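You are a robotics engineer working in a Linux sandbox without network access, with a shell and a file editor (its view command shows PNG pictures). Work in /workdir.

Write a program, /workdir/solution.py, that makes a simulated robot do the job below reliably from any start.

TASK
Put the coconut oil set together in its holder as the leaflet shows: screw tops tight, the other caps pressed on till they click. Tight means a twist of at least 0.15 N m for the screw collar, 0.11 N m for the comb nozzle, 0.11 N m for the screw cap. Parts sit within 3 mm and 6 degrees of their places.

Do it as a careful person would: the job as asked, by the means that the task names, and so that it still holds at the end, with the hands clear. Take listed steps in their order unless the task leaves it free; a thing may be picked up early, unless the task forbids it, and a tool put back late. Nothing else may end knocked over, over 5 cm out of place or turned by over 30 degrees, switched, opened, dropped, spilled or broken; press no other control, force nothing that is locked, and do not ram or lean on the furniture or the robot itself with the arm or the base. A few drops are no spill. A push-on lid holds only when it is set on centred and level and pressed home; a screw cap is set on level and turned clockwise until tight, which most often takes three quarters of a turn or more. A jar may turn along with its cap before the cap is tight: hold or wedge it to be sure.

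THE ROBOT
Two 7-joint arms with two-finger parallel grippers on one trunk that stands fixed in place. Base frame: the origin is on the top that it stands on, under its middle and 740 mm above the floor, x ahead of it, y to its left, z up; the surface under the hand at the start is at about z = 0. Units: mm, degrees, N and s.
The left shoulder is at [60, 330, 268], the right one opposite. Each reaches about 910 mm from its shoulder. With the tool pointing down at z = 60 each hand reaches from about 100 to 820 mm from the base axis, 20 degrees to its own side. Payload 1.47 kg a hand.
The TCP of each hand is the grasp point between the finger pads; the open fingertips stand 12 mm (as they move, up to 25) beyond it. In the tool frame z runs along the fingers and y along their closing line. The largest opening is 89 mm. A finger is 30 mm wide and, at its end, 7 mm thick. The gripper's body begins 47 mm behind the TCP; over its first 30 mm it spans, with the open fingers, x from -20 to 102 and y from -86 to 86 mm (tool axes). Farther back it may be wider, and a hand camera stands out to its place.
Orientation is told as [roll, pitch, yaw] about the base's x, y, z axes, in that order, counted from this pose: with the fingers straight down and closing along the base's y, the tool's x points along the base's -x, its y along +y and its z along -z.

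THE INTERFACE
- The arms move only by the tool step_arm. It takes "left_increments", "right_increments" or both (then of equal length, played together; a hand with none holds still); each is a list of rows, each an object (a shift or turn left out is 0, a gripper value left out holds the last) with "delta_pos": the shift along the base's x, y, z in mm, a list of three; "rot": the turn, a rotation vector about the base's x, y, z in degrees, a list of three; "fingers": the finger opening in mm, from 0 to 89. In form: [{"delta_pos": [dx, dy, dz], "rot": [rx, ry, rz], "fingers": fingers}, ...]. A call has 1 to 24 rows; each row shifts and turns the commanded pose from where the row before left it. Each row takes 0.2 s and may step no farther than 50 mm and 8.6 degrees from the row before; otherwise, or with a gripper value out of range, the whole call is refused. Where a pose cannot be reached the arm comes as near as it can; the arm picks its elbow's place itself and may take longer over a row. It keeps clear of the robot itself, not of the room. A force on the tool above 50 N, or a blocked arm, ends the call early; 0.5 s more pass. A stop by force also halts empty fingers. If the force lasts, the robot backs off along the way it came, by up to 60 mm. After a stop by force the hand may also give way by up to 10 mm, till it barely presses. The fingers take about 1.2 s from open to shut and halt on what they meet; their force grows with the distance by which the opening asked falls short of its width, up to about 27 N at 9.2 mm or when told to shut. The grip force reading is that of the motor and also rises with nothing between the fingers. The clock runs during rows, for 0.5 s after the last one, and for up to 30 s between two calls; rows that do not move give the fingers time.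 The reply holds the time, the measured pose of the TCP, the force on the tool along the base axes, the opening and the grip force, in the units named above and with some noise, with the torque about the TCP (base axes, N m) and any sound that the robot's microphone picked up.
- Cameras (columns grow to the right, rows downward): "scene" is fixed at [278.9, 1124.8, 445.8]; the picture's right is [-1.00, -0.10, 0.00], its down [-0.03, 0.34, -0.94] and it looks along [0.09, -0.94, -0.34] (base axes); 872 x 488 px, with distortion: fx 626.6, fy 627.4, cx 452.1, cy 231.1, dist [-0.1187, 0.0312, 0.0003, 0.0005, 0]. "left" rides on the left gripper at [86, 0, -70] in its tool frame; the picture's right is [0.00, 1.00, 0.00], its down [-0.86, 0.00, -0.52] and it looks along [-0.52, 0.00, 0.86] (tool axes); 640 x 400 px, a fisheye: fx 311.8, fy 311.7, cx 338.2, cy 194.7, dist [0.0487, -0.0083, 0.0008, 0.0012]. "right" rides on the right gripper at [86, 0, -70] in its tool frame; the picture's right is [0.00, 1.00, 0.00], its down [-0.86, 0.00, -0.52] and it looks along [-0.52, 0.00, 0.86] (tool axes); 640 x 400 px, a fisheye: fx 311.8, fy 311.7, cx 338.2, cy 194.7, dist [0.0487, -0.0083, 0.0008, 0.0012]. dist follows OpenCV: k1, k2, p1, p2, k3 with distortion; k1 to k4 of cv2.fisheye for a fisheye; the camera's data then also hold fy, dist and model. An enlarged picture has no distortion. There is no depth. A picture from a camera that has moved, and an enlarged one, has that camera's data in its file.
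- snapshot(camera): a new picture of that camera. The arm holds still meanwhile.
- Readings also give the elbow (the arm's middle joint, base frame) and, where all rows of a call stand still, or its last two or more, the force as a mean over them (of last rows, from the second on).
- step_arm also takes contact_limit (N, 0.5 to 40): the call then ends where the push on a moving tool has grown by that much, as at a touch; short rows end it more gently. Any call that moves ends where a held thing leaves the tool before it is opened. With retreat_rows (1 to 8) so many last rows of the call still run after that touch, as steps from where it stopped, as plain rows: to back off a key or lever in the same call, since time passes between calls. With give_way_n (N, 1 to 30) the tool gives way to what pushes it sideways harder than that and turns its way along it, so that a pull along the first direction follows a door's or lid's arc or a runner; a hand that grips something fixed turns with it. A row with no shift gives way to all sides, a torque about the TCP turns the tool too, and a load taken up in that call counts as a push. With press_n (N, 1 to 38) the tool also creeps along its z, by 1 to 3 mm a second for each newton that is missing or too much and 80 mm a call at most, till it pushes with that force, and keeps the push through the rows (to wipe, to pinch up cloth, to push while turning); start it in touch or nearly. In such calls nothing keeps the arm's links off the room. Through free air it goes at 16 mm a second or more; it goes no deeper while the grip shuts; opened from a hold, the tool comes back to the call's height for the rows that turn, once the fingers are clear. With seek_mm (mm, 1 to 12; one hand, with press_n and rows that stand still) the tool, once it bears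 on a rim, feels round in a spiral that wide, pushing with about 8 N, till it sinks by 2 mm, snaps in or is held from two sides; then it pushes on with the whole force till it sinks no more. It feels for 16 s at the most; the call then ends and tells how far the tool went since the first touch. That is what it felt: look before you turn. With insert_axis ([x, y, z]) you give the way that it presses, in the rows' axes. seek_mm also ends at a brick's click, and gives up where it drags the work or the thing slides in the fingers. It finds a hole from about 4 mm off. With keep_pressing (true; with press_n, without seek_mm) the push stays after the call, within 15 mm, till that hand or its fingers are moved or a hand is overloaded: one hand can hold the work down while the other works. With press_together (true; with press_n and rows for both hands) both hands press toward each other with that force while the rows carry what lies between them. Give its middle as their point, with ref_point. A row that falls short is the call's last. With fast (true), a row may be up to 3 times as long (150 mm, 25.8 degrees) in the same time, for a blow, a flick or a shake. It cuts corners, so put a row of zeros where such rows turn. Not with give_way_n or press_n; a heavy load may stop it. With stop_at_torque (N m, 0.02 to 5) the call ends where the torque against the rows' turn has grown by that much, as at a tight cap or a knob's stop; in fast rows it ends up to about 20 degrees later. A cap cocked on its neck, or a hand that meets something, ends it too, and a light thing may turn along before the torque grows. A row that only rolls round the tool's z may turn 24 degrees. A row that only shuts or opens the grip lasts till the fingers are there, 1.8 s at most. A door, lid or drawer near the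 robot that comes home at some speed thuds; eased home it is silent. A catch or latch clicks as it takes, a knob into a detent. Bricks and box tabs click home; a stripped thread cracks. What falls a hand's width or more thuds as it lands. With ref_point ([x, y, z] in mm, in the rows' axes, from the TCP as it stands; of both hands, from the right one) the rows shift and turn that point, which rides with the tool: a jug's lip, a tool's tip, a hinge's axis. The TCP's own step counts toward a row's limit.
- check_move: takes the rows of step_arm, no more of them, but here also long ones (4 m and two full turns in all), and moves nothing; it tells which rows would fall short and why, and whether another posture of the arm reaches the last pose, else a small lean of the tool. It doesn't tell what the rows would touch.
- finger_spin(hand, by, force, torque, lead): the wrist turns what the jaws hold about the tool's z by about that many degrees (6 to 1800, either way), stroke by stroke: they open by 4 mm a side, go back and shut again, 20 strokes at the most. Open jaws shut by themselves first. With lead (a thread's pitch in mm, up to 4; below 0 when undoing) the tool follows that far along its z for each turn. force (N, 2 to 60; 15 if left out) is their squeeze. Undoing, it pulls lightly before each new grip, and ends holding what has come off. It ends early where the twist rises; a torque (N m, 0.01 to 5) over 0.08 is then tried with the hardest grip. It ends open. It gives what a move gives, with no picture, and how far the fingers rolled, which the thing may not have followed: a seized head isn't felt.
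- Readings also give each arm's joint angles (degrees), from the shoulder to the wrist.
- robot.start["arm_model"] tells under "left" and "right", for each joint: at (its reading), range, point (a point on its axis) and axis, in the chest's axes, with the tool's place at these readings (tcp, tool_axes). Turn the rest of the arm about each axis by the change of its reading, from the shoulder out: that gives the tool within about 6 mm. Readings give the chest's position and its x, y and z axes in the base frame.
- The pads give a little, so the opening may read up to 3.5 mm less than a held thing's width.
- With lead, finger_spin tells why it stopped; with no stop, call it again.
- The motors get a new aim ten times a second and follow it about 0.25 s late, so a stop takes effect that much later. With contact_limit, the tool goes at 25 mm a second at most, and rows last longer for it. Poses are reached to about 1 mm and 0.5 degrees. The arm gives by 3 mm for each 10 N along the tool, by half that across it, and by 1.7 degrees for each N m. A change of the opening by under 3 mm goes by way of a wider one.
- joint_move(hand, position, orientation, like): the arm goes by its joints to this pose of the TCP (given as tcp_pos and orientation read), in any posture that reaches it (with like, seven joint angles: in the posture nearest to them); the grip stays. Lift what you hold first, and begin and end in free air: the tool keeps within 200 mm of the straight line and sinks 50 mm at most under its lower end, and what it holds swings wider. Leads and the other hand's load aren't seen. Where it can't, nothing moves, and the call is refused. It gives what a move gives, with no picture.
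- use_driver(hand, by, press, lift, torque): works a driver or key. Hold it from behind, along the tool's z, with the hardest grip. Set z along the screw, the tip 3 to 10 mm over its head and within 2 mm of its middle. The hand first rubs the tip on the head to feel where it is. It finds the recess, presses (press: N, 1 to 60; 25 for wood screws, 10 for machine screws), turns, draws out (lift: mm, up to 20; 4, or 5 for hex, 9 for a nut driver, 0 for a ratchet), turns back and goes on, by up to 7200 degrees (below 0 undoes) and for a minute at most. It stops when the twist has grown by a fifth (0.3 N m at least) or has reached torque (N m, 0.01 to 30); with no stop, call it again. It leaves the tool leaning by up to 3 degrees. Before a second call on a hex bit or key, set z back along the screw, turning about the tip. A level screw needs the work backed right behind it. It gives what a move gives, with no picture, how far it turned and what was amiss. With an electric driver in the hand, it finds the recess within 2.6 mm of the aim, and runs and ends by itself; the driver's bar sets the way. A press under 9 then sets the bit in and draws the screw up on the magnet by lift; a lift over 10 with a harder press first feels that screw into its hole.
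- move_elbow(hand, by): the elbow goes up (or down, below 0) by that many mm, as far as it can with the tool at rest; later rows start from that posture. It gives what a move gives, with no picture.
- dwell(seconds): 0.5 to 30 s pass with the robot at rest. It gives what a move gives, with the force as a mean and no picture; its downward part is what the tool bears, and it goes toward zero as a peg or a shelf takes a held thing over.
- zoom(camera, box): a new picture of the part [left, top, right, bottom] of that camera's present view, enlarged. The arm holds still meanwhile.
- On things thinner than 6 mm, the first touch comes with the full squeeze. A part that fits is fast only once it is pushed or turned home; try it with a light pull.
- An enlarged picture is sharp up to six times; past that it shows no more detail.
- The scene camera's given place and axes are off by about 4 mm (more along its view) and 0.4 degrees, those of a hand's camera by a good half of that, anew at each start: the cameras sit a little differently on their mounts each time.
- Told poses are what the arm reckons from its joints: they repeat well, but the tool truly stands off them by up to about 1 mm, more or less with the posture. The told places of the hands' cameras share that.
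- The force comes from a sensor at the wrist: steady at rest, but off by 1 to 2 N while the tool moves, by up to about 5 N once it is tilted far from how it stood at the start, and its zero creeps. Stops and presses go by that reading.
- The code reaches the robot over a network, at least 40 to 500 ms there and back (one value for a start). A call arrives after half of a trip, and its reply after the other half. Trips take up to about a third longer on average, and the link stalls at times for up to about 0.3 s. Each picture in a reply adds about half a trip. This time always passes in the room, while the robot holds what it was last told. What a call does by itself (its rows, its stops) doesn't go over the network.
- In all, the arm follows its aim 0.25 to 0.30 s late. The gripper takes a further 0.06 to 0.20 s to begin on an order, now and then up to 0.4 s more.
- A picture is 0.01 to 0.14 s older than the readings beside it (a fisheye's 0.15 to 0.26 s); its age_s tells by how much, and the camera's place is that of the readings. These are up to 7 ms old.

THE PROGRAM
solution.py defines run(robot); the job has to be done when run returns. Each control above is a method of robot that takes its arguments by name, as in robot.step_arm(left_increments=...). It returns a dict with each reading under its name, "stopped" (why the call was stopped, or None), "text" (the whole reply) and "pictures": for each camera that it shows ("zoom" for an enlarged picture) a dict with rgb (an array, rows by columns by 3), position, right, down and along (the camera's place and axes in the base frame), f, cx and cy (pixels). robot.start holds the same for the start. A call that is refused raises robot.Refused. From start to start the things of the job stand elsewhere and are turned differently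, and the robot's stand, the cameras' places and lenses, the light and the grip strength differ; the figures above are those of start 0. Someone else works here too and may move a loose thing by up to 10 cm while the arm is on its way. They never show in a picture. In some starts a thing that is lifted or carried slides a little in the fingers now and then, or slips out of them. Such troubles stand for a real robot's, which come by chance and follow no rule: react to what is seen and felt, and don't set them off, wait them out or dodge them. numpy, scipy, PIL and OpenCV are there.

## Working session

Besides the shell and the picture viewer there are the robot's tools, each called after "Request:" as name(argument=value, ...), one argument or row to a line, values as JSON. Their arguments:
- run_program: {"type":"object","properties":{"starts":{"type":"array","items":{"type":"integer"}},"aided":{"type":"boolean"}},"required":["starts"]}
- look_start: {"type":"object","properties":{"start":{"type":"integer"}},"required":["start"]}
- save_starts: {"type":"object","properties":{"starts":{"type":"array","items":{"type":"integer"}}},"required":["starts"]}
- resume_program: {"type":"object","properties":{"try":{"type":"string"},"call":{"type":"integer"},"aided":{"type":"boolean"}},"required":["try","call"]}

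Start 0 reads:
time: 0.0
left_tcp_pos: [390.4, 505.9, 306.7]
left_orientation: [0.0, 0.0, 0.0]
left_ft_force: [0.0, 0.0, 0.0]
left_wrist_torque: [0.0, 0.0, 0.0]
left_opening: 88.8
left_grip_force: 0.1
left_joint angles: [-60.1, -23.2, 26.5, 124.1, 10.4, 77.1, 142.3]
left_elbow: [43.9, 256.0, 555.9]
right_tcp_pos: [386.2, 64.3, 297.9]
right_orientation: [0.1, 0.0, -0.1]
right_ft_force: [0.0, 0.0, 0.0]
right_wrist_torque: [0.0, 0.0, 0.0]
right_opening: 88.8
right_grip_force: 0.0
right_joint angles: [46.4, 6.3, 4.2, 97.9, -0.4, 75.7, -129.2]
right_elbow: [115.1, -265.9, 553.2]
chest position: [0.1, -0.1, 268.2]
chest axes: [[1.0, -0.0002, 0.0], [0.0002, 1.0, 0.0], [0.0, 0.0, 1.0]]
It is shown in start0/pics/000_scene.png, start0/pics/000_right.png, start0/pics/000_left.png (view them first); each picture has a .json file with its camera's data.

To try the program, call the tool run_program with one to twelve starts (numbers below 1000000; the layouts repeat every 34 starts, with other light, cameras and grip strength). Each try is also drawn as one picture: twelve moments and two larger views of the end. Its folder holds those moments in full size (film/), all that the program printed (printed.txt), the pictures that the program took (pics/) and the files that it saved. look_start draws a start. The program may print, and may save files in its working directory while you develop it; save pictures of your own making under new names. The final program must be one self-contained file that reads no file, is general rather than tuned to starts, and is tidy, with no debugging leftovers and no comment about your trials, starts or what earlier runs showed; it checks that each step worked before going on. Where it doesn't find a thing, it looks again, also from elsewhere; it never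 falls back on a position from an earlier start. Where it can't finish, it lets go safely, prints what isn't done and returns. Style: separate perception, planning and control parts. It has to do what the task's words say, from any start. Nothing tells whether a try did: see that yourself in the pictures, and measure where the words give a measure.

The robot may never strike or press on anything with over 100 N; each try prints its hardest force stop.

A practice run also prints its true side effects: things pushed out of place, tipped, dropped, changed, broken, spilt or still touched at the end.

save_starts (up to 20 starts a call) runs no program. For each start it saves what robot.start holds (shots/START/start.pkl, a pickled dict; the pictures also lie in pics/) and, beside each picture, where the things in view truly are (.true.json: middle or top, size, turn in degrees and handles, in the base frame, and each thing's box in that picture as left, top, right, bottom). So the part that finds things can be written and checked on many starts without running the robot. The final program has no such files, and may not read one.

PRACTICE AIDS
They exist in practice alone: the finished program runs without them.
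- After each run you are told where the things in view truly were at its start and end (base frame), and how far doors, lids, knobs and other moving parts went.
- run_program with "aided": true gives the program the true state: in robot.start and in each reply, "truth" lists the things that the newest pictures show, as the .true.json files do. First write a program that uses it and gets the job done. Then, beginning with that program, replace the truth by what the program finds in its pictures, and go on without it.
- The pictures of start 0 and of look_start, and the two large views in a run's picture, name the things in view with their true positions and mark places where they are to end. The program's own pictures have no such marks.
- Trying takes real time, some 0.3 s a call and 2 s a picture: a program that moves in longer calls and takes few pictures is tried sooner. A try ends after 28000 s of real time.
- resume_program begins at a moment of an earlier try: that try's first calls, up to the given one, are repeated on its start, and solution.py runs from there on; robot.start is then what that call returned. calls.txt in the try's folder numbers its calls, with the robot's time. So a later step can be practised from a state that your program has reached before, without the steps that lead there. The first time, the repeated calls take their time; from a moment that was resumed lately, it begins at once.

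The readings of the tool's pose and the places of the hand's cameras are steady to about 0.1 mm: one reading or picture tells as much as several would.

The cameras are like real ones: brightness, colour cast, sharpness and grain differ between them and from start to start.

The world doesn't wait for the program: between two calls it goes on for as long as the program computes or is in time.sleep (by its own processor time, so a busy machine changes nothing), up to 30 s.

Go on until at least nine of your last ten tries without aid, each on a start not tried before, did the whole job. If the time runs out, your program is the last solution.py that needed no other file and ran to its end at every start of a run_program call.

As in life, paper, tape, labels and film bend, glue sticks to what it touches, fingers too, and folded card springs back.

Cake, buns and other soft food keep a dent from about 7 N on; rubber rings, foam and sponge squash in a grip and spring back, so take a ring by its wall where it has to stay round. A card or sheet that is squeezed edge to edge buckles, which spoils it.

```bash
cd /workdir; ls -laR . | head -60; for f in start0/pics/*.json; do echo $f; cat $f; echo; done; nproc; free -g; python3 -V
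```

```text
.:
total 16
drwxr-xr-x  4 agent agent 4096 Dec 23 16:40 .
drwxr-xr-x 22 root  root  4096 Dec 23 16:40 ..
drwxr-xr-x  2 agent agent 4096 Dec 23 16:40 pics
drwxr-xr-x  3 agent agent 4096 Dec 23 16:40 start0

./pics:
total 8
drwxr-xr-x 2 agent agent 4096 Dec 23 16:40 .
drwxr-xr-x 4 agent agent 4096 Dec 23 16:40 ..

./start0:
total 12
drwxr-xr-x 3 agent agent 4096 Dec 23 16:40 .
drwxr-xr-x 4 agent agent 4096 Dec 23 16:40 ..
drwxr-xr-x 2 agent agent 4096 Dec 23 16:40 pics

./start0/pics:
total 1284
drwxr-xr-x 2 agent agent   4096 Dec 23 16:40 .
drwxr-xr-x 3 agent agent   4096 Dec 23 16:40 ..
-rw-r--r-- 1 agent agent    266 Jan  1  1970 000_left.json
-rw-r--r-- 1 agent agent 379001 Jan  1  1970 000_left.png
-rw-r--r-- 1 agent agent    267 Jan  1  1970 000_right.json
-rw-r--r-- 1 agent agent 365135 Jan  1  1970 000_right.png
-rw-r--r-- 1 agent agent    274 Jan  1  1970 000_scene.json
-rw-r--r-- 1 agent agent 543465 Jan  1  1970 000_scene.png
start0/pics/000_left.json
{"position": [304.2, 506.3, 376.2], "right": [0.0, 1.0, -0.0004], "down": [0.8563, 0.0003, 0.5165], "along": [0.5165, -0.0004, -0.8563], "f": 311.8, "cx": 338.2, "cy": 194.7, "fy": 311.7, "dist": [0.0487, -0.0083, 0.0008, 0.0012], "model": "fisheye", "age_s": 0.211}
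start0/pics/000_right.json
{"position": [300.2, 64.0, 367.5], "right": [0.0023, 1.0, 0.0021], "down": [0.8565, -0.0031, 0.5162], "along": [0.5162, 0.0005, -0.8565], "f": 311.8, "cx": 338.2, "cy": 194.7, "fy": 311.7, "dist": [0.0487, -0.0083, 0.0008, 0.0012], "model": "fisheye", "age_s": 0.207}
start0/pics/000_scene.json
{"position": [278.9, 1124.8, 445.8], "right": [-0.9953, -0.0964, 0.0], "down": [-0.0328, 0.3386, -0.9404], "along": [0.0907, -0.936, -0.3402], "f": 626.6, "cx": 452.1, "cy": 231.1, "fy": 627.4, "dist": [-0.1187, 0.0312, 0.0003, 0.0005, 0], "model": "radial", "age_s": 0.089}
2
               total        used        free      shared  buff/cache   available
Mem:               3           0           3           0           0           3
Swap:              0           0           0
Python 3.13.15
```

View /workdir/start0/pics/000_scene.png

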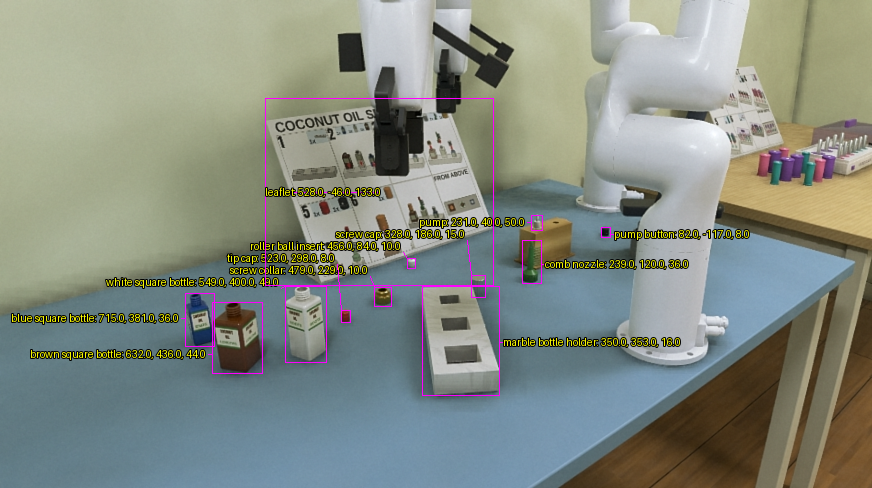

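View /workdir/start0/pics/000_right.png

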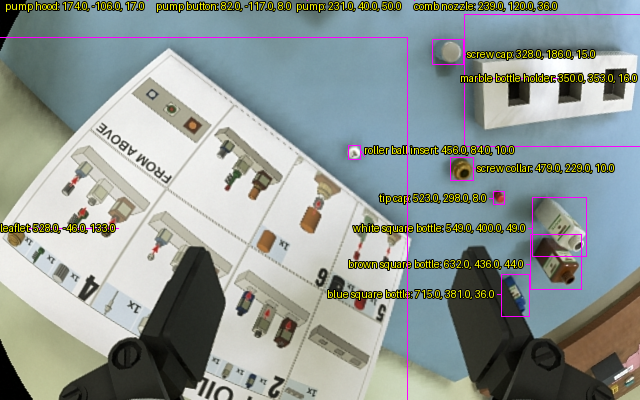

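View /workdir/start0/pics/000_left.png

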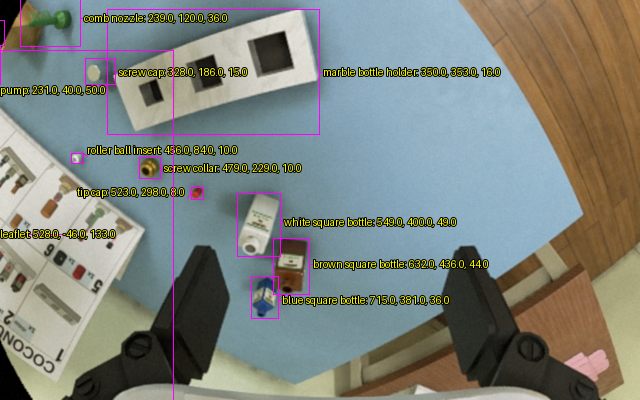

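Request:
save_starts(
  starts=[0,1,2,3,4,5,6,7,8,9,10,11,12,13,14,15,16,17,18,19],
)

```text
shots/0: start.pkl, pics/000_scene.true.json, pics/000_right.true.json, pics/000_left.true.json
shots/1: start.pkl, pics/000_scene.true.json, pics/000_right.true.json, pics/000_left.true.json
shots/2: start.pkl, pics/000_scene.true.json, pics/000_right.true.json, pics/000_left.true.json
shots/3: start.pkl, pics/000_scene.true.json, pics/000_right.true.json, pics/000_left.true.json
start 4: the simulator could not run this start; take another
shots/5: start.pkl, pics/000_scene.true.json, pics/000_right.true.json, pics/000_left.true.json
shots/6: start.pkl, pics/000_scene.true.json, pics/000_right.true.json, pics/000_left.true.json
shots/7: start.pkl, pics/000_scene.true.json, pics/000_right.true.json, pics/000_left.true.json
shots/8: start.pkl, pics/000_scene.true.json, pics/000_right.true.json, pics/000_left.true.json
shots/9: start.pkl, pics/000_scene.true.json, pics/000_right.true.json, pics/000_left.true.json
shots/10: start.pkl, pics/000_scene.true.json, pics/000_right.true.json, pics/000_left.true.json
shots/11: start.pkl, pics/000_scene.true.json, pics/000_right.true.json, pics/000_left.true.json
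shots/12: start.pkl, pics/000_scene.true.json, pics/000_right.true.json, pics/000_left.true.json
shots/13: start.pkl, pics/000_scene.true.json, pics/000_right.true.json, pics/000_left.true.json
shots/14: start.pkl, pics/000_scene.true.json, pics/000_right.true.json, pics/000_left.true.json
shots/15: start.pkl, pics/000_scene.true.json, pics/000_right.true.json, pics/000_left.true.json
shots/16: start.pkl, pics/000_scene.true.json, pics/000_right.true.json, pics/000_left.true.json
shots/17: start.pkl, pics/000_scene.true.json, pics/000_right.true.json, pics/000_left.true.json
shots/18: start.pkl, pics/000_scene.true.json, pics/000_right.true.json, pics/000_left.true.json
shots/19: start.pkl, pics/000_scene.true.json, pics/000_right.true.json, pics/000_left.true.json
```

Request:
save_starts(
  starts=[20,21,22,23,24,25,26,27,28,29,30,31,32,33],
)

```text
shots/20: start.pkl, pics/000_scene.true.json, pics/000_right.true.json, pics/000_left.true.json
shots/21: start.pkl, pics/000_scene.true.json, pics/000_right.true.json, pics/000_left.true.json
shots/22: start.pkl, pics/000_scene.true.json, pics/000_right.true.json, pics/000_left.true.json
shots/23: start.pkl, pics/000_scene.true.json, pics/000_right.true.json, pics/000_left.true.json
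shots/24: start.pkl, pics/000_scene.true.json, pics/000_right.true.json, pics/000_left.true.json
shots/25: start.pkl, pics/000_scene.true.json, pics/000_right.true.json, pics/000_left.true.json
shots/26: start.pkl, pics/000_scene.true.json, pics/000_right.true.json, pics/000_left.true.json
shots/27: start.pkl, pics/000_scene.true.json, pics/000_right.true.json, pics/000_left.true.json
shots/28: start.pkl, pics/000_scene.true.json, pics/000_right.true.json, pics/000_left.true.json
shots/29: start.pkl, pics/000_scene.true.json, pics/000_right.true.json, pics/000_left.true.json
shots/30: start.pkl, pics/000_scene.true.json, pics/000_right.true.json, pics/000_left.true.json
shots/31: start.pkl, pics/000_scene.true.json, pics/000_right.true.json, pics/000_left.true.json
shots/32: start.pkl, pics/000_scene.true.json, pics/000_right.true.json, pics/000_left.true.json
shots/33: start.pkl, pics/000_scene.true.json, pics/000_right.true.json, pics/000_left.true.json
```

```bash
cd /workdir; ls -R shots/0; cat shots/0/pics/*.true.json; python3 -c "
import pickle
d=pickle.load(open('shots/0/start.pkl','rb'))
for k,v in d.items():
    if k=='pictures':
        for c,p in v.items(): print(c,{a:(b.shape if a=='rgb' else b) for a,b in p.items()})
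    else: print(k,':',v)
"; pip list 2>/dev/null; which gcc g++ cc
```

```text
shots/0:
pics
start.pkl

shots/0/pics:
000_left.json
000_left.png
000_left.true.json
000_right.json
000_right.png
000_right.true.json
000_scene.json
000_scene.png
000_scene.true.json
{"time_s": 0.0, "things": [{"name": "marble bottle holder", "centre": [350.0, 353.0, 16.0], "size": [250.0, 80.0, 32.0], "yaw": -78.0, "tilt": 0, "foot_top_z": [0.0, 32.0], "box": [107, 9, 319, 134]}, {"name": "brown square bottle", "centre": [632.0, 436.0, 44.0], "size": [42.0, 42.0, 88.0], "yaw": -8.0, "tilt": 0, "foot_top_z": [0.0, 88.0], "box": [273, 238, 309, 294]}, {"name": "white square bottle", "centre": [549.0, 400.0, 49.0], "size": [36.0, 36.0, 98.0], "yaw": -24.0, "tilt": 0, "foot_top_z": [0.0, 98.0], "box": [237, 193, 280, 256]}, {"name": "blue square bottle", "centre": [715.0, 381.0, 36.0], "size": [28.0, 28.0, 72.0], "yaw": -52.0, "tilt": 0, "foot_top_z": [0.0, 72.0], "box": [251, 276, 278, 318]}, {"name": "pump", "centre": [231.0, 40.0, 50.0], "size": [19.0, 19.0, 83.0], "yaw": -135.0, "tilt": 0, "foot_top_z": [8.0, 91.0], "box": [-15, 20, 4, 45]}, {"name": "screw collar", "centre": [479.0, 229.0, 10.0], "size": [27.0, 27.0, 21.0], "yaw": 60.0, "tilt": 0, "foot_top_z": [0.0, 21.0], "box": [139, 157, 160, 178]}, {"name": "pump button", "centre": [82.0, -117.0, 8.0], "size": [16.0, 16.0, 16.0], "yaw": -97.0, "tilt": 0, "foot_top_z": [0.0, 16.0]}, {"name": "pump hood", "centre": [174.0, -106.0, 17.0], "size": [26.0, 26.0, 34.0], "yaw": -167.0, "tilt": 0, "foot_top_z": [0.0, 34.0]}, {"name": "comb nozzle", "centre": [239.0, 120.0, 36.0], "size": [34.0, 27.0, 72.0], "yaw": -149.0, "tilt": 0, "foot_top_z": [0.0, 72.0], "box": [20, -10, 80, 46]}, {"name": "tip cap", "centre": [523.0, 298.0, 8.0], "size":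 [13.0, 13.0, 16.0], "yaw": 78.0, "tilt": 0, "foot_top_z": [0.0, 16.0], "box": [191, 187, 203, 199]}, {"name": "roller ball insert", "centre": [456.0, 84.0, 10.0], "size": [15.0, 15.0, 19.0], "yaw": -85.0, "tilt": 0, "foot_top_z": [0.0, 19.0], "box": [71, 153, 83, 163]}, {"name": "screw cap", "centre": [328.0, 186.0, 15.0], "size": [23.0, 23.0, 29.0], "yaw": 116.0, "tilt": 0, "foot_top_z": [0.0, 29.0], "box": [85, 58, 115, 84]}, {"name": "leaflet", "centre": [528.0, -46.0, 133.0], "size": [420.0, 193.0, 265.0], "yaw": -132.0, "tilt": 0, "foot_top_z": [0.0, 265.0], "box": [-27, 50, 173, 418]}]}{"time_s": 0.0, "things": [{"name": "marble bottle holder", "centre": [350.0, 353.0, 16.0], "size": [250.0, 80.0, 32.0], "yaw": -78.0, "tilt": 0, "foot_top_z": [0.0, 32.0], "box": [464, 14, 651, 146]}, {"name": "brown square bottle", "centre": [632.0, 436.0, 44.0], "size": [42.0, 42.0, 88.0], "yaw": -8.0, "tilt": 0, "foot_top_z": [0.0, 88.0], "box": [530, 234, 581, 289]}, {"name": "white square bottle", "centre": [549.0, 400.0, 49.0], "size": [36.0, 36.0, 98.0], "yaw": -24.0, "tilt": 0, "foot_top_z": [0.0, 98.0], "box": [532, 197, 586, 256]}, {"name": "blue square bottle", "centre": [715.0, 381.0, 36.0], "size": [28.0, 28.0, 72.0], "yaw": -52.0, "tilt": 0, "foot_top_z": [0.0, 72.0], "box": [501, 274, 529, 316]}, {"name": "pump", "centre": [231.0, 40.0, 50.0], "size": [19.0, 19.0, 83.0], "yaw": -135.0, "tilt": 0, "foot_top_z": [8.0, 91.0], "box": [296, -65, 319, -44]}, {"name": "screw collar", "centre": [479.0, 229.0, 10.0], "size": [27.0, 27.0, 21.0], "yaw": 60.0, "tilt": 0, "foot_top_z": [0.0, 21.0], "box": [450, 157, 473, 180]}, {"name": "pump button", "centre": [82.0, -117.0, 8.0], "size": [16.0, 16.0, 16.0], "yaw": -97.0, "tilt": 0, "foot_top_z": [0.0, 16.0], "box": [156, -155,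 190, -127]}, {"name": "pump hood", "centre": [174.0, -106.0, 17.0], "size": [26.0, 26.0, 34.0], "yaw": -167.0, "tilt": 0, "foot_top_z": [0.0, 34.0], "box": [151, -98, 203, -53]}, {"name": "comb nozzle", "centre": [239.0, 120.0, 36.0], "size": [34.0, 27.0, 72.0], "yaw": -149.0, "tilt": 0, "foot_top_z": [0.0, 72.0], "box": [377, -60, 410, -16]}, {"name": "tip cap", "centre": [523.0, 298.0, 8.0], "size": [13.0, 13.0, 16.0], "yaw": 78.0, "tilt": 0, "foot_top_z": [0.0, 16.0], "box": [493, 191, 504, 204]}, {"name": "roller ball insert", "centre": [456.0, 84.0, 10.0], "size": [15.0, 15.0, 19.0], "yaw": -85.0, "tilt": 0, "foot_top_z": [0.0, 19.0], "box": [348, 145, 360, 159]}, {"name": "screw cap", "centre": [328.0, 186.0, 15.0], "size": [23.0, 23.0, 29.0], "yaw": 116.0, "tilt": 0, "foot_top_z": [0.0, 29.0], "box": [432, 39, 463, 64]}, {"name": "leaflet", "centre": [528.0, -46.0, 133.0], "size": [420.0, 193.0, 265.0], "yaw": -132.0, "tilt": 0, "foot_top_z": [0.0, 265.0], "box": [-18, 37, 407, 414]}]}{"time_s": 0.0, "things": [{"name": "marble bottle holder", "centre": [350.0, 353.0, 16.0], "size": [250.0, 80.0, 32.0], "yaw": -78.0, "tilt": 0, "foot_top_z": [0.0, 32.0], "box": [422, 286, 499, 395]}, {"name": "brown square bottle", "centre": [632.0, 436.0, 44.0], "size": [42.0, 42.0, 88.0], "yaw": -8.0, "tilt": 0, "foot_top_z": [0.0, 88.0], "box": [212, 302, 262, 373]}, {"name": "white square bottle", "centre": [549.0, 400.0, 49.0], "size": [36.0, 36.0, 98.0], "yaw": -24.0, "tilt": 0, "foot_top_z": [0.0, 98.0], "box": [285, 286, 326, 362]}, {"name": "blue square bottle", "centre": [715.0, 381.0, 36.0], "size": [28.0, 28.0, 72.0], "yaw": -52.0, "tilt": 0, "foot_top_z": [0.0, 72.0], "box": [185, 293, 214, 346]}, {"name": "pump", "centre": [231.0, 40.0, 50.0], "size": [19.0, 19.0, 83.0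], "yaw": -135.0, "tilt": 0, "foot_top_z": [8.0, 91.0], "box": [531, 215, 542, 230]}, {"name": "screw collar", "centre": [479.0, 229.0, 10.0], "size": [27.0, 27.0, 21.0], "yaw": 60.0, "tilt": 0, "foot_top_z": [0.0, 21.0], "box": [374, 287, 391, 306]}, {"name": "pump button", "centre": [82.0, -117.0, 8.0], "size": [16.0, 16.0, 16.0], "yaw": -97.0, "tilt": 0, "foot_top_z": [0.0, 16.0], "box": [601, 227, 610, 237]}, {"name": "pump hood", "centre": [174.0, -106.0, 17.0], "size": [26.0, 26.0, 34.0], "yaw": -167.0, "tilt": 0, "foot_top_z": [0.0, 34.0]}, {"name": "comb nozzle", "centre": [239.0, 120.0, 36.0], "size": [34.0, 27.0, 72.0], "yaw": -149.0, "tilt": 0, "foot_top_z": [0.0, 72.0], "box": [522, 240, 541, 283]}, {"name": "tip cap", "centre": [523.0, 298.0, 8.0], "size": [13.0, 13.0, 16.0], "yaw": 78.0, "tilt": 0, "foot_top_z": [0.0, 16.0], "box": [341, 310, 350, 322]}, {"name": "roller ball insert", "centre": [456.0, 84.0, 10.0], "size": [15.0, 15.0, 19.0], "yaw": -85.0, "tilt": 0, "foot_top_z": [0.0, 19.0], "box": [407, 258, 415, 268]}, {"name": "screw cap", "centre": [328.0, 186.0, 15.0], "size": [23.0, 23.0, 29.0], "yaw": 116.0, "tilt": 0, "foot_top_z": [0.0, 29.0], "box": [471, 275, 485, 297]}, {"name": "leaflet", "centre": [528.0, -46.0, 133.0], "size": [420.0, 193.0, 265.0], "yaw": -132.0, "tilt": 0, "foot_top_z": [0.0, 265.0], "box": [265, 98, 493, 285]}]}stopped : None
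text : time: 0.0
left_tcp_pos: [390.4, 505.9, 306.7]
left_orientation: [0.0, 0.0, 0.0]
left_ft_force: [0.0, 0.0, 0.0]
left_wrist_torque: [0.0, 0.0, 0.0]
left_opening: 88.8
left_grip_force: 0.1
left_joint angles: [-60.1, -23.2, 26.5, 124.1, 10.4, 77.1, 142.3]
left_elbow: [43.9, 256.0, 555.9]
right_tcp_pos: [386.2, 64.3, 297.9]
right_orientation: [0.1, 0.0, -0.1]
right_ft_force: [0.0, 0.0, 0.0]
right_wrist_torque: [0.0, 0.0, 0.0]
right_opening: 88.8
right_grip_force: 0.0
right_joint angles: [46.4, 6.3, 4.2, 97.9, -0.4, 75.7, -129.2]
right_elbow: [115.1, -265.9, 553.2]
chest position: [0.1, -0.1, 268.2]
chest axes: [[1.0, -0.0002, 0.0], [0.0002, 1.0, 0.0], [0.0, 0.0, 1.0]]
time : 0.0
left_tcp_pos : [390.4, 505.9, 306.7]
left_orientation : [0.0, 0.0, 0.0]
left_ft_force : [0.0, 0.0, 0.0]
left_wrist_torque : [0.0, 0.0, 0.0]
left_opening : 88.8
left_grip_force : 0.1
left_joint angles : [-60.1, -23.2, 26.5, 124.1, 10.4, 77.1, 142.3]
left_elbow : [43.9, 256.0, 555.9]
right_tcp_pos : [386.2, 64.3, 297.9]
right_orientation : [0.1, 0.0, -0.1]
right_ft_force : [0.0, 0.0, 0.0]
right_wrist_torque : [0.0, 0.0, 0.0]
right_opening : 88.8
right_grip_force : 0.0
right_joint angles : [46.4, 6.3, 4.2, 97.9, -0.4, 75.7, -129.2]
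right_elbow : [115.1, -265.9, 553.2]
chest position : [0.1, -0.1, 268.2]
chest axes : [[1.0, -0.0002, 0.0], [0.0002, 1.0, 0.0], [0.0, 0.0, 1.0]]
scene {'position': array([ 278.9, 1124.8,  445.8]), 'right': array([-0.9953, -0.0964,  0.    ]), 'down': array([-0.0328,  0.3386, -0.9404]), 'along': array([ 0.0907, -0.936 , -0.3402]), 'f': 626.6, 'cx': 452.1, 'cy': 231.1, 'fy': 627.4, 'dist': array([-0.1187,  0.0312,  0.0003,  0.0005,  0.    ]), 'model': 'radial', 'age_s': 0.089, 'rgb': (488, 872, 3)}
right {'position': array([300.2,  64. , 367.5]), 'right': array([0.0023, 1.    , 0.0021]), 'down': array([ 0.8565, -0.0031,  0.5162]), 'along': array([ 5.162e-01,  5.000e-04, -8.565e-01]), 'f': 311.8, 'cx': 338.2, 'cy': 194.7, 'fy': 311.7, 'dist': array([ 0.0487, -0.0083,  0.0008,  0.0012]), 'model': 'fisheye', 'age_s': 0.207, 'rgb': (400, 640, 3)}
left {'position': array([304.2, 506.3, 376.2]), 'right': array([ 0.e+00,  1.e+00, -4.e-04]), 'down': array([8.563e-01, 3.000e-04, 5.165e-01]), 'along': array([ 5.165e-01, -4.000e-04, -8.563e-01]), 'f': 311.8, 'cx': 338.2, 'cy': 194.7, 'fy': 311.7, 'dist': array([ 0.0487, -0.0083,  0.0008,  0.0012]), 'model': 'fisheye', 'age_s': 0.211, 'rgb': (400, 640, 3)}
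arm_model : {'left': {'at': [-60.05, -23.24, 26.52, 124.15, 10.42, 77.08, 142.26], 'range': [[-175.0, 175.0], [-116.0, 118.0], [-175.0, 175.0], [-3.0, 181.0], [-175.0, 175.0], [-95.0, 178.0], [-175.0, 175.0]], 'point': [[60.0, 330.0, 0.0], [60.0, 330.0, 0.0], [2.3, 229.8, 269.3], [44.1, 255.5, 287.8], [330.1, 459.4, 285.5], [330.1, 459.4, 285.5], [390.1, 505.9, 188.5]], 'axis': [[0.0, 0.0, -1.0], [-0.8665, 0.4992, 0.0], [0.197, 0.3419, -0.9189], [-0.5705, 0.8022, 0.1762], [-0.7704, -0.597, 0.2236], [-0.6126, 0.7904, -0.0001], [0.0, 0.0001, 1.0]], 'slides': [False, False, False, False, False, False, False], 'tcp': [390.1, 505.9, 38.7], 'tool_axes': [[-1.0, -0.0006, 0.0], [-0.0006, 1.0, -0.0001], [0.0, -0.0001, -1.0]]}, 'right': {'at': [46.4, 6.33, 4.24, 97.9, -0.4, 75.7, -129.2], 'range': [[-175.0, 175.0], [-116.0, 118.0], [-175.0, 175.0], [-3.0, 181.0], [-175.0, 175.0], [-95.0, 178.0], [-175.0, 175.0]], 'point': [[60.0, -330.0, 0.0], [60.0, -330.0, 0.0], [82.3, -306.6, 291.2], [115.4, -266.2, 285.5], [338.1, 5.1, 276.5], [338.1, 5.1, 276.5], [386.2, 64.1, 179.7]], 'axis': [[0.0, 0.0, 1.0], [-0.7241, 0.6897, 0.0], [0.0761, 0.0798, 0.9939], [-0.7728, 0.6346, 0.0081], [0.6137, 0.7504, -0.2455], [-0.7739, 0.6333, 0.0015], [-0.0001, 0.0022, -1.0]], 'slides': [False, False, False, False, False, False, False], 'tcp': [386.2, 64.4, 29.9], 'tool_axes': [[-1.0, 0.0016, 0.0001], [0.0016, 1.0, 0.0022], [-0.0001, 0.0022, -1.0]]}}which: no gcc in (/usr/local/sbin:/usr/local/bin:/usr/sbin:/usr/bin:/sbin:/bin)
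which: no g++ in (/usr/local/sbin:/usr/local/bin:/usr/sbin:/usr/bin:/sbin:/bin)
which: no cc in (/usr/local/sbin:/usr/local/bin:/usr/sbin:/usr/bin:/sbin:/bin)
```

```bash
cd /workdir; python3 -c "
import numpy, scipy, cv2, PIL; print(numpy.__version__, scipy.__version__, cv2.__version__, PIL.__version__)"; python3 -c "
import importlib.metadata as m
print([d.name for d in m.distributions()])"
mkdir -p tools view
cat > tools/montage.py <<'E'
import sys, cv2, numpy as np
def montage(files, cols, scale=1.0, labels=None):
    ims=[cv2.imread(f) if isinstance(f,str) else f for f in files]
    h=max(i.shape[0] for i in ims); w=max(i.shape[1] for i in ims)
    rows=(len(ims)+cols-1)//cols
    M=np.zeros((rows*h,cols*w,3),np.uint8)
    for k,i in enumerate(ims):
        r,c=divmod(k,cols)
        M[r*h:r*h+i.shape[0],c*w:c*w+i.shape[1]]=i
        if labels: cv2.putText(M,str(labels[k]),(c*w+5,r*h+20),0,0.6,(0,0,255),2)
    if scale!=1: M=cv2.resize(M,None,fx=scale,fy=scale,interpolation=cv2.INTER_AREA if scale<1 else cv2.INTER_CUBIC)
    return M
if __name__=='__main__':
    out,cols,scale=sys.argv[1],int(sys.argv[2]),float(sys.argv[3])
    fs=sys.argv[4:]
    cv2.imwrite(out,montage(fs,cols,scale,[f.split('/')[-1][:-4] if 'shots' not in f else f.split('/')[1] for f in fs]))
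E
python3 tools/montage.py view/m1.png 3 0.75 $(for i in 1 2 3 5 6 7 8 9 10 11 12 13; do echo shots/$i/pics/000_scene.png; done)
python3 - <<'E'
import json,glob,pickle
for s in range(34):
    try: t=json.load(open(f'shots/{s}/pics/000_scene.true.json'))
    except: continue
    d=pickle.load(open(f'shots/{s}/start.pkl','rb'))
    print(s, 'L',d['left_tcp_pos'],'R',d['right_tcp_pos'],'cam',d['pictures']['scene']['position'], len(t['things']))
    print('    ',' '.join(f"{x['name'].split()[0][:5]}{x['name'].split()[-1][:3]}({x['centre'][0]:.0f},{x['centre'][1]:.0f},{x['yaw']:.0f})" for x in t['things']))
E
```

```text
2.3.5 1.16.1 4.12.0 12.3.0
['opencv-python-headless', 'PyOpenGL', 'scipy', 'pillow', 'fsspec', 'numpy', 'absl-py', 'glfw', 'mujoco', 'etils', 'typing_extensions', 'importlib_resources', 'zipp']
0 L [390.4, 505.9, 306.7] R [386.2, 64.3, 297.9] cam [ 278.9 1124.8  445.8] 13
     marblhol(350,353,-78) brownbot(632,436,-8) whitebot(549,400,-24) bluebot(715,381,-52) pumppum(231,40,-135) screwcol(479,229,60) pumpbut(82,-117,-97) pumphoo(174,-106,-167) combnoz(239,120,-149) tipcap(523,298,78) rolleins(456,84,-85) screwcap(328,186,116) leafllea(528,-46,-132)
1 L [380.2, 515.9, 331.3] R [460.2, 50.2, 262.0] cam [616.4 964.4 511.9] 13
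     marblhol(332,265,-132) brownbot(239,327,-131) whitebot(438,474,-132) bluebot(435,210,42) pumppum(231,40,-135) screwcol(339,-52,-80) pumpbut(363,52,126) pumphoo(53,138,-73) combnoz(572,382,86) tipcap(375,153,160) rolleins(175,181,73) screwcap(328,112,-77) leafllea(645,92,-135)
2 L [389.0, -45.2, 329.2] R [387.8, -510.0, 320.2] cam [ 242.4 -975.1  505.1] 13
     marblhol(230,-153,-45) brownbot(201,73,-30) whitebot(132,-10,105) bluebot(270,-18,-52) pumppum(455,-264,-45) screwcol(455,-166,55) pumpbut(343,-310,-158) pumphoo(347,-145,-71) combnoz(349,-74,120) tipcap(235,-286,-179) rolleins(401,-188,-105) screwcap(401,-471,75) leafllea(538,-3,-50)
3 L [438.3, 467.5, 250.0] R [461.8, 23.3, 353.9] cam [841.7 924.1 402.8] 13
     marblhol(396,195,44) brownbot(521,395,59) whitebot(760,304,124) bluebot(617,332,-79) pumppum(231,40,-135) screwcol(134,90,107) pumpbut(92,-34,-6) pumphoo(252,219,84) combnoz(328,442,-58) tipcap(524,183,56) rolleins(380,58,-105) screwcap(109,24,73) leafllea(556,-8,-137)
5 L [406.5, 495.3, 269.0] R [460.1, 50.7, 248.0] cam [602.7 953.7 418.5] 13
     marblhol(403,246,-45) brownbot(278,162,-105) whitebot(417,431,153) bluebot(519,284,68) pumppum(231,40,-135) screwcol(122,46,83) pumpbut(272,-81,38) pumphoo(159,271,42) combnoz(267,371,-79) tipcap(409,359,-164) rolleins(288,15,-84) screwcap(245,106,-122) leafllea(547,16,-131)
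6 L [462.2, -19.1, 353.9] R [356.7, -295.1, 322.3] cam [  610.9 -1020.5   449. ] 13
     marblhol(517,-197,-56) brownbot(317,-375,-122) whitebot(278,-200,-146) bluebot(227,-52,79) pumppum(526,-335,-45) screwcol(245,-483,-40) pumpbut(374,-354,-59) pumphoo(500,-512,80) combnoz(148,-267,-147) tipcap(260,42,-80) rolleins(183,-232,-88) screwcap(246,-321,-12) leafllea(594,-19,-44)
7 L [367.8, 492.1, 319.0] R [455.6, 82.1, 267.8] cam [865.6 978.4 427.7] 13
     marblhol(314,294,133) brownbot(450,139,-173) whitebot(722,401,115) bluebot(326,451,-60) pumppum(231,40,-135) screwcol(-20,96,-171) pumpbut(370,102,137) pumphoo(302,150,164) combnoz(540,254,129) tipcap(496,197,-85) rolleins(239,167,137) screwcap(183,201,37) leafllea(621,81,-137)
8 L [422.5, 442.2, 320.6] R [385.3, 71.4, 350.0] cam [ 350.  1046.9  354. ] 13
     marblhol(376,136,-43) brownbot(455,251,75) whitebot(350,319,145) bluebot(452,380,92) pumppum(231,40,-135) screwcol(216,137,117) pumpbut(108,156,166) pumphoo(181,-78,-43) combnoz(219,401,-123) tipcap(308,352,132) rolleins(434,177,-72) screwcap(326,2,-101) leafllea(572,-6,-135)
9 L [418.4, 482.4, 337.9] R [389.1, 42.9, 338.6] cam [ 282.9 1129.2  464.2] 13
     marblhol(336,317,131) brownbot(593,534,-171) whitebot(638,351,-66) bluebot(295,201,112) pumppum(231,40,-135) screwcol(111,48,-100) pumpbut(280,130,58) pumphoo(95,-95,164) combnoz(249,286,-53) tipcap(439,163,-165) rolleins(354,16,-114) screwcap(294,-40,2) leafllea(642,61,-133)
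10 L [410.3, 492.4, 305.7] R [460.7, 42.8, 269.8] cam [754.1 995.2 524.4] 13
     marblhol(317,382,99) brownbot(541,335,-138) whitebot(750,299,-131) bluebot(495,418,106) pumppum(231,40,-135) screwcol(285,109,-143) pumpbut(193,113,88) pumphoo(322,-59,-39) combnoz(326,154,-12) tipcap(438,235,8) rolleins(232,209,-46) screwcap(149,90,87) leafllea(553,81,-146)
11 L [452.4, 476.7, 287.9] R [462.1, 27.5, 335.2] cam [ 609.7 1038.5  471.3] 13
     marblhol(361,361,-54) brownbot(302,234,-80) whitebot(523,372,84) bluebot(477,425,-96) pumppum(231,40,-135) screwcol(436,126,-37) pumpbut(278,-10,84) pumphoo(138,207,-15) combnoz(297,126,-83) tipcap(683,367,175) rolleins(195,243,93) screwcap(86,87,-145) leafllea(539,-20,-140)
12 L [542.7, 32.7, 298.6] R [424.7, -432.2, 301.6] cam [  361.6 -1087.9   504.7] 13
     marblhol(286,-300,123) brownbot(349,-186,-48) whitebot(132,-152,-7) bluebot(407,-46,-138) pumppum(526,-335,-45) screwcol(466,-406,38) pumpbut(572,-213,56) pumphoo(394,-262,41) combnoz(249,-69,-126) tipcap(164,82,88) rolleins(673,-495,-128) screwcap(679,-372,169) leafllea(597,-24,-43)
13 L [450.0, 456.3, 251.0] R [390.1, 33.8, 275.6] cam [-459.3 -238.8  439.8] 12
     marblhol(236,202,21) brownbot(404,331,143) whitebot(626,150,48) bluebot(514,216,34) pumppum(160,-31,-135) screwcol(287,-15,-49) pumpbut(123,-169,101) pumphoo(23,170,41) combnoz(311,438,-50) tipcap(384,175,97) rolleins(373,123,75) leafllea(459,-57,-134)
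14 L [385.5, -68.1, 305.6] R [395.7, -504.1, 292.5] cam [  283.9 -1162.8   476.9] 13
     marblhol(321,-446,108) brownbot(492,-255,90) whitebot(302,-43,60) bluebot(281,35,-1) pumppum(526,-335,-45) screwcol(453,-143,-32) pumpbut(290,-202,-38) pumphoo(496,-607,150) combnoz(217,-16,131) tipcap(342,-131,-40) rolleins(281,-108,-87) screwcap(489,-428,-112) leafllea(626,-98,-47)
15 L [412.3, 433.1, 285.2] R [386.6, 59.1, 280.6] cam [-566.5 -141.   503.4] 13
     marblhol(184,257,-142) brownbot(407,315,106) whitebot(514,276,-118) bluebot(552,442,35) pumppum(160,-31,-135) screwcol(32,-155,-2) pumpbut(192,131,50) pumphoo(232,3,103) combnoz(403,209,-118) tipcap(340,152,-52) rolleins(297,-19,-51) screwcap(-91,24,54) leafllea(463,-91,-129)
16 L [418.7, 447.4, 265.1] R [459.7, 58.4, 254.0] cam [-547.5 -149.4  511.5] 13
     marblhol(395,258,-137) brownbot(433,142,-67) whitebot(208,331,-38) bluebot(534,271,23) pumppum(160,-31,-135) screwcol(-49,112,-133) pumpbut(163,-200,103) pumphoo(164,144,32) combnoz(295,124,0) tipcap(322,347,-111) rolleins(274,-68,-167) screwcap(354,28,10) leafllea(525,-20,-130)
17 L [366.5, 462.1, 318.7] R [455.5, 80.9, 270.1] cam [779.5 890.9 390.2] 13
     marblhol(407,183,178) brownbot(229,251,6) whitebot(519,401,46) bluebot(578,301,89) pumppum(160,-31,-135) screwcol(329,-7,140) pumpbut(100,53,-90) pumphoo(-11,113,-173) combnoz(633,231,-91) tipcap(407,458,-178) rolleins(167,223,73) screwcap(89,133,-106) leafllea(491,-72,-137)
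18 L [463.5, -12.9, 339.3] R [392.7, -469.6, 326.3] cam [ 326.8 -988.2  465.4] 13
     marblhol(290,-334,52) brownbot(142,-1,-168) whitebot(54,146,-178) bluebot(327,-140,-142) pumppum(526,-335,-45) screwcol(445,-341,-172) pumpbut(433,-233,103) pumphoo(530,-212,106) combnoz(172,-186,-152) tipcap(379,-199,83) rolleins(388,-504,-99) screwcap(319,-474,-60) leafllea(572,-13,-50)
19 L [390.2, 32.5, 302.0] R [447.9, -413.9, 311.5] cam [  658.7 -1364.9   520.5] 13
     marblhol(325,-240,-45) brownbot(375,-155,148) whitebot(132,133,1) bluebot(283,16,-115) pumppum(526,-335,-45) screwcol(232,-389,140) pumpbut(431,-113,96) pumphoo(523,-559,-30) combnoz(116,-11,-115) tipcap(171,-70,90) rolleins(444,-416,-122) screwcap(451,-218,-50) leafllea(569,-42,-40)
20 L [462.6, -23.5, 352.9] R [388.0, -510.6, 301.0] cam [  330.4 -1432.4   452.9] 13
     marblhol(278,-142,-116) brownbot(104,71,129) whitebot(191,-32,-140) bluebot(214,115,-37) pumppum(526,-335,-45) screwcol(409,-262,170) pumpbut(561,-508,-79) pumphoo(498,-404,69) combnoz(403,-328,129) tipcap(100,-28,77) rolleins(452,-307,86) screwcap(339,-456,178) leafllea(550,-20,-54)
21 L [390.0, -30.7, 333.3] R [399.5, -507.5, 310.2] cam [  483.3 -1081.1   325.9] 13
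     marblhol(241,-183,137) brownbot(271,-77,76) whitebot(162,72,148) bluebot(90,79,-132) pumppum(455,-264,-45) screwcol(427,-173,117) pumpbut(294,-461,60) pumphoo(403,-309,-18) combnoz(216,20,-31) tipcap(322,-116,-1) rolleins(331,-313,-30) screwcap(556,-343,109) leafllea(524,-38,-41)
22 L [329.2, 468.9, 357.9] R [455.8, 80.5, 283.4] cam [ 736.3 1071.   475.8] 13
     marblhol(248,318,54) brownbot(558,513,-153) whitebot(429,313,68) bluebot(382,174,31) pumppum(231,40,-135) screwcol(114,18,-62) pumpbut(321,233,82) pumphoo(201,-156,31) combnoz(464,364,161) tipcap(528,280,94) rolleins(272,139,-175) screwcap(153,137,92) leafllea(568,65,-135)
23 L [361.5, 405.1, 326.6] R [389.8, 36.8, 334.2] cam [ 452.3 1130.6  387.5] 13
     marblhol(218,210,-133) brownbot(337,210,-127) whitebot(440,211,-172) bluebot(439,520,-114) pumppum(231,40,-135) screwcol(410,320,-122) pumpbut(291,160,-118) pumphoo(393,102,-55) combnoz(560,269,-128) tipcap(492,174,82) rolleins(241,112,54) screwcap(387,164,-78) leafllea(633,90,-139)
24 L [462.5, -15.0, 274.0] R [446.6, -473.5, 276.9] cam [  519.  -1135.1   388.5] 13
     marblhol(372,-275,44) brownbot(473,-404,-98) whitebot(296,-119,13) bluebot(174,-293,29) pumppum(526,-335,-45) screwcol(289,-436,70) pumpbut(412,-418,132) pumphoo(360,-491,68) combnoz(195,-103,-78) tipcap(142,32,-96) rolleins(632,-443,129) screwcap(575,-578,144) leafllea(578,-42,-55)
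25 L [422.6, 189.5, 306.2] R [357.3, -160.7, 356.8] cam [-111.8  -14.8 1085.6] 13
     marblhol(128,-94,-97) brownbot(162,228,-112) whitebot(482,315,16) bluebot(288,220,-9) pumppum(285,-259,-90) screwcol(286,-473,12) pumpbut(354,-191,-79) pumphoo(17,-189,-57) combnoz(276,124,-118) tipcap(227,157,-17) rolleins(241,-127,-27) screwcap(46,-408,114) leafllea(504,-98,-95)
26 L [462.5, -2.1, 323.9] R [395.4, -520.8, 311.7] cam [  728.1 -1043.3   317.6] 13
     marblhol(370,-229,128) brownbot(174,-190,-117) whitebot(486,-142,-3) bluebot(179,-78,61) pumppum(526,-335,-45) screwcol(486,-417,-113) pumpbut(442,-182,7) pumphoo(357,-441,-13) combnoz(176,24,46) tipcap(218,-278,84) rolleins(656,-432,13) screwcap(321,-396,170) leafllea(569,-16,-43)
27 L [319.5, 474.5, 276.8] R [384.6, 72.4, 355.3] cam [ 716.9 1017.7  483.5] 13
     marblhol(349,243,-137) brownbot(258,404,-94) whitebot(703,301,34) bluebot(427,202,4) pumppum(231,40,-135) screwcol(285,-88,63) pumpbut(48,95,56) pumphoo(146,175,-150) combnoz(326,107,-55) tipcap(223,327,85) rolleins(207,220,-167) screwcap(172,79,12) leafllea(532,106,-134)
28 L [454.5, -86.4, 286.2] R [408.6, -477.2, 339.2] cam [  642.7 -1130.6   493.9] 13
     marblhol(445,-180,-8) brownbot(370,-19,-38) whitebot(327,-285,-126) bluebot(122,-125,-167) pumppum(526,-335,-45) screwcol(595,-282,-29) pumpbut(314,-387,-79) pumphoo(736,-443,-125) combnoz(269,-37,163) tipcap(78,-40,154) rolleins(412,-400,-48) screwcap(456,-543,18) leafllea(573,5,-46)
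29 L [373.7, 413.8, 346.9] R [462.1, 24.0, 253.2] cam [ 618.6 1107.4  444. ] 13
     marblhol(385,313,-67) brownbot(499,186,138) whitebot(276,223,45) bluebot(590,239,123) pumppum(231,40,-135) screwcol(411,74,-47) pumpbut(95,69,-78) pumphoo(273,102,-144) combnoz(771,340,123) tipcap(534,460,-57) rolleins(312,162,14) screwcap(54,186,-130) leafllea(536,-6,-133)
30 L [363.2, 527.6, 356.2] R [499.3, 4.4, 331.0] cam [508.8 969.5 451.1] 13
     marblhol(337,248,-137) brownbot(257,337,-28) whitebot(441,127,31) bluebot(253,427,-146) pumppum(231,40,-135) screwcol(335,111,120) pumpbut(170,85,-84) pumphoo(207,262,-123) combnoz(526,318,-41) tipcap(402,189,-32) rolleins(23,-83,-40) screwcap(223,110,-165) leafllea(540,4,-133)
31 L [462.8, 11.2, 325.5] R [498.1, -403.9, 274.0] cam [  765.  -1084.2   412.6] 13
     marblhol(357,-205,-48) brownbot(199,-83,101) whitebot(204,-185,133) bluebot(327,73,158) pumppum(526,-335,-45) screwcol(670,-476,22) pumpbut(468,-201,-52) pumphoo(217,-300,-11) combnoz(375,-70,82) tipcap(92,-83,-1) rolleins(369,-485,-17) screwcap(470,-392,-58) leafllea(582,-61,-45)
32 L [386.0, -67.5, 305.1] R [393.1, -521.1, 282.9] cam [-553.8   23.5  366. ] 13
     marblhol(350,-299,-122) brownbot(273,-214,-82) whitebot(85,-124,-131) bluebot(86,85,-101) pumppum(526,-335,-45) screwcol(691,-508,118) pumpbut(471,-180,52) pumphoo(549,-641,-144) combnoz(203,-181,-12) tipcap(310,-154,-55) rolleins(563,-283,15) screwcap(313,-95,-30) leafllea(616,-112,-44)
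33 L [388.8, -43.1, 329.4] R [338.1, -467.1, 356.4] cam [-607.4  216.7  332.3] 13
     marblhol(301,-252,-159) brownbot(215,-35,75) whitebot(58,128,167) bluebot(70,-114,-16) pumppum(526,-335,-45) screwcol(637,-262,-103) pumpbut(363,-387,108) pumphoo(412,-416,137) combnoz(268,32,135) tipcap(191,44,165) rolleins(347,-427,-75) screwcap(472,-427,-18) leafllea(559,15,-47)
```

View /workdir/view/m1.png

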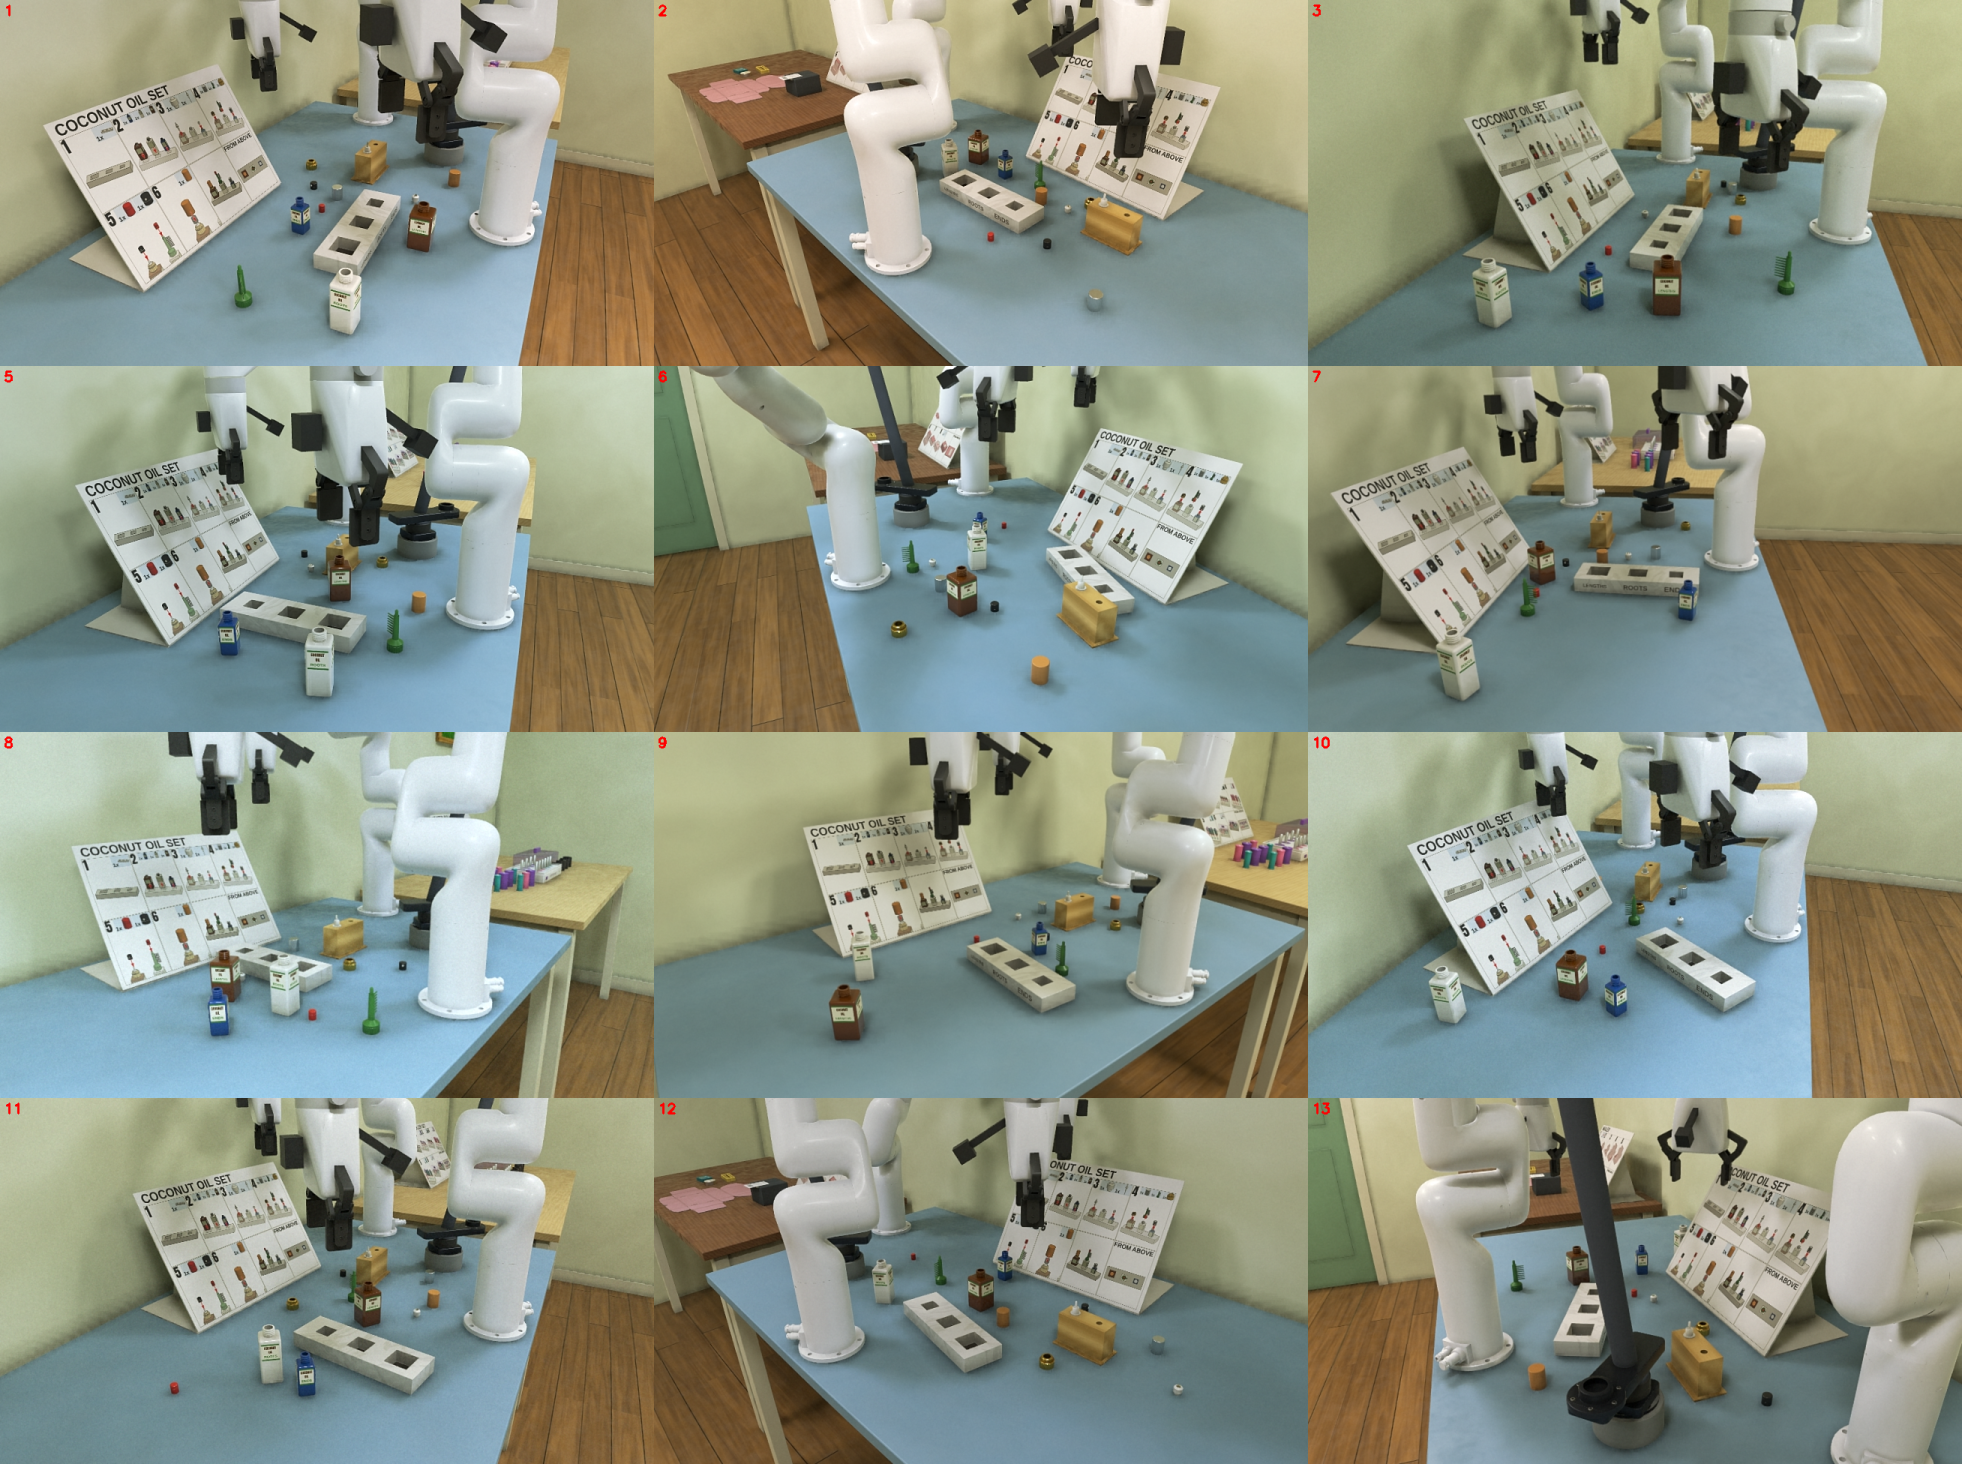

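```bash
cd /workdir; cat > solution.py <<'E'
import numpy as np
def run(robot):
    for box in ([50,80,390,390],[55,85,230,260],[170,80,345,255],[110,220,270,390],[220,170,380,330]):
        r=robot.zoom(camera="scene",box=box)
        print(r["text"]); print({k:(v.shape if k=='rgb' else v) for k,v in r["pictures"]["zoom"].items()})
    for box in ([440,170,560,260],[400,240,600,380],[290,330,510,460],[370,190,480,320]):
        r=robot.zoom(camera="scene",box=box)
    r=robot.snapshot(camera="right"); print(r["text"])
    print([m for m in dir(robot)])
E
```

```text
(no output)
```

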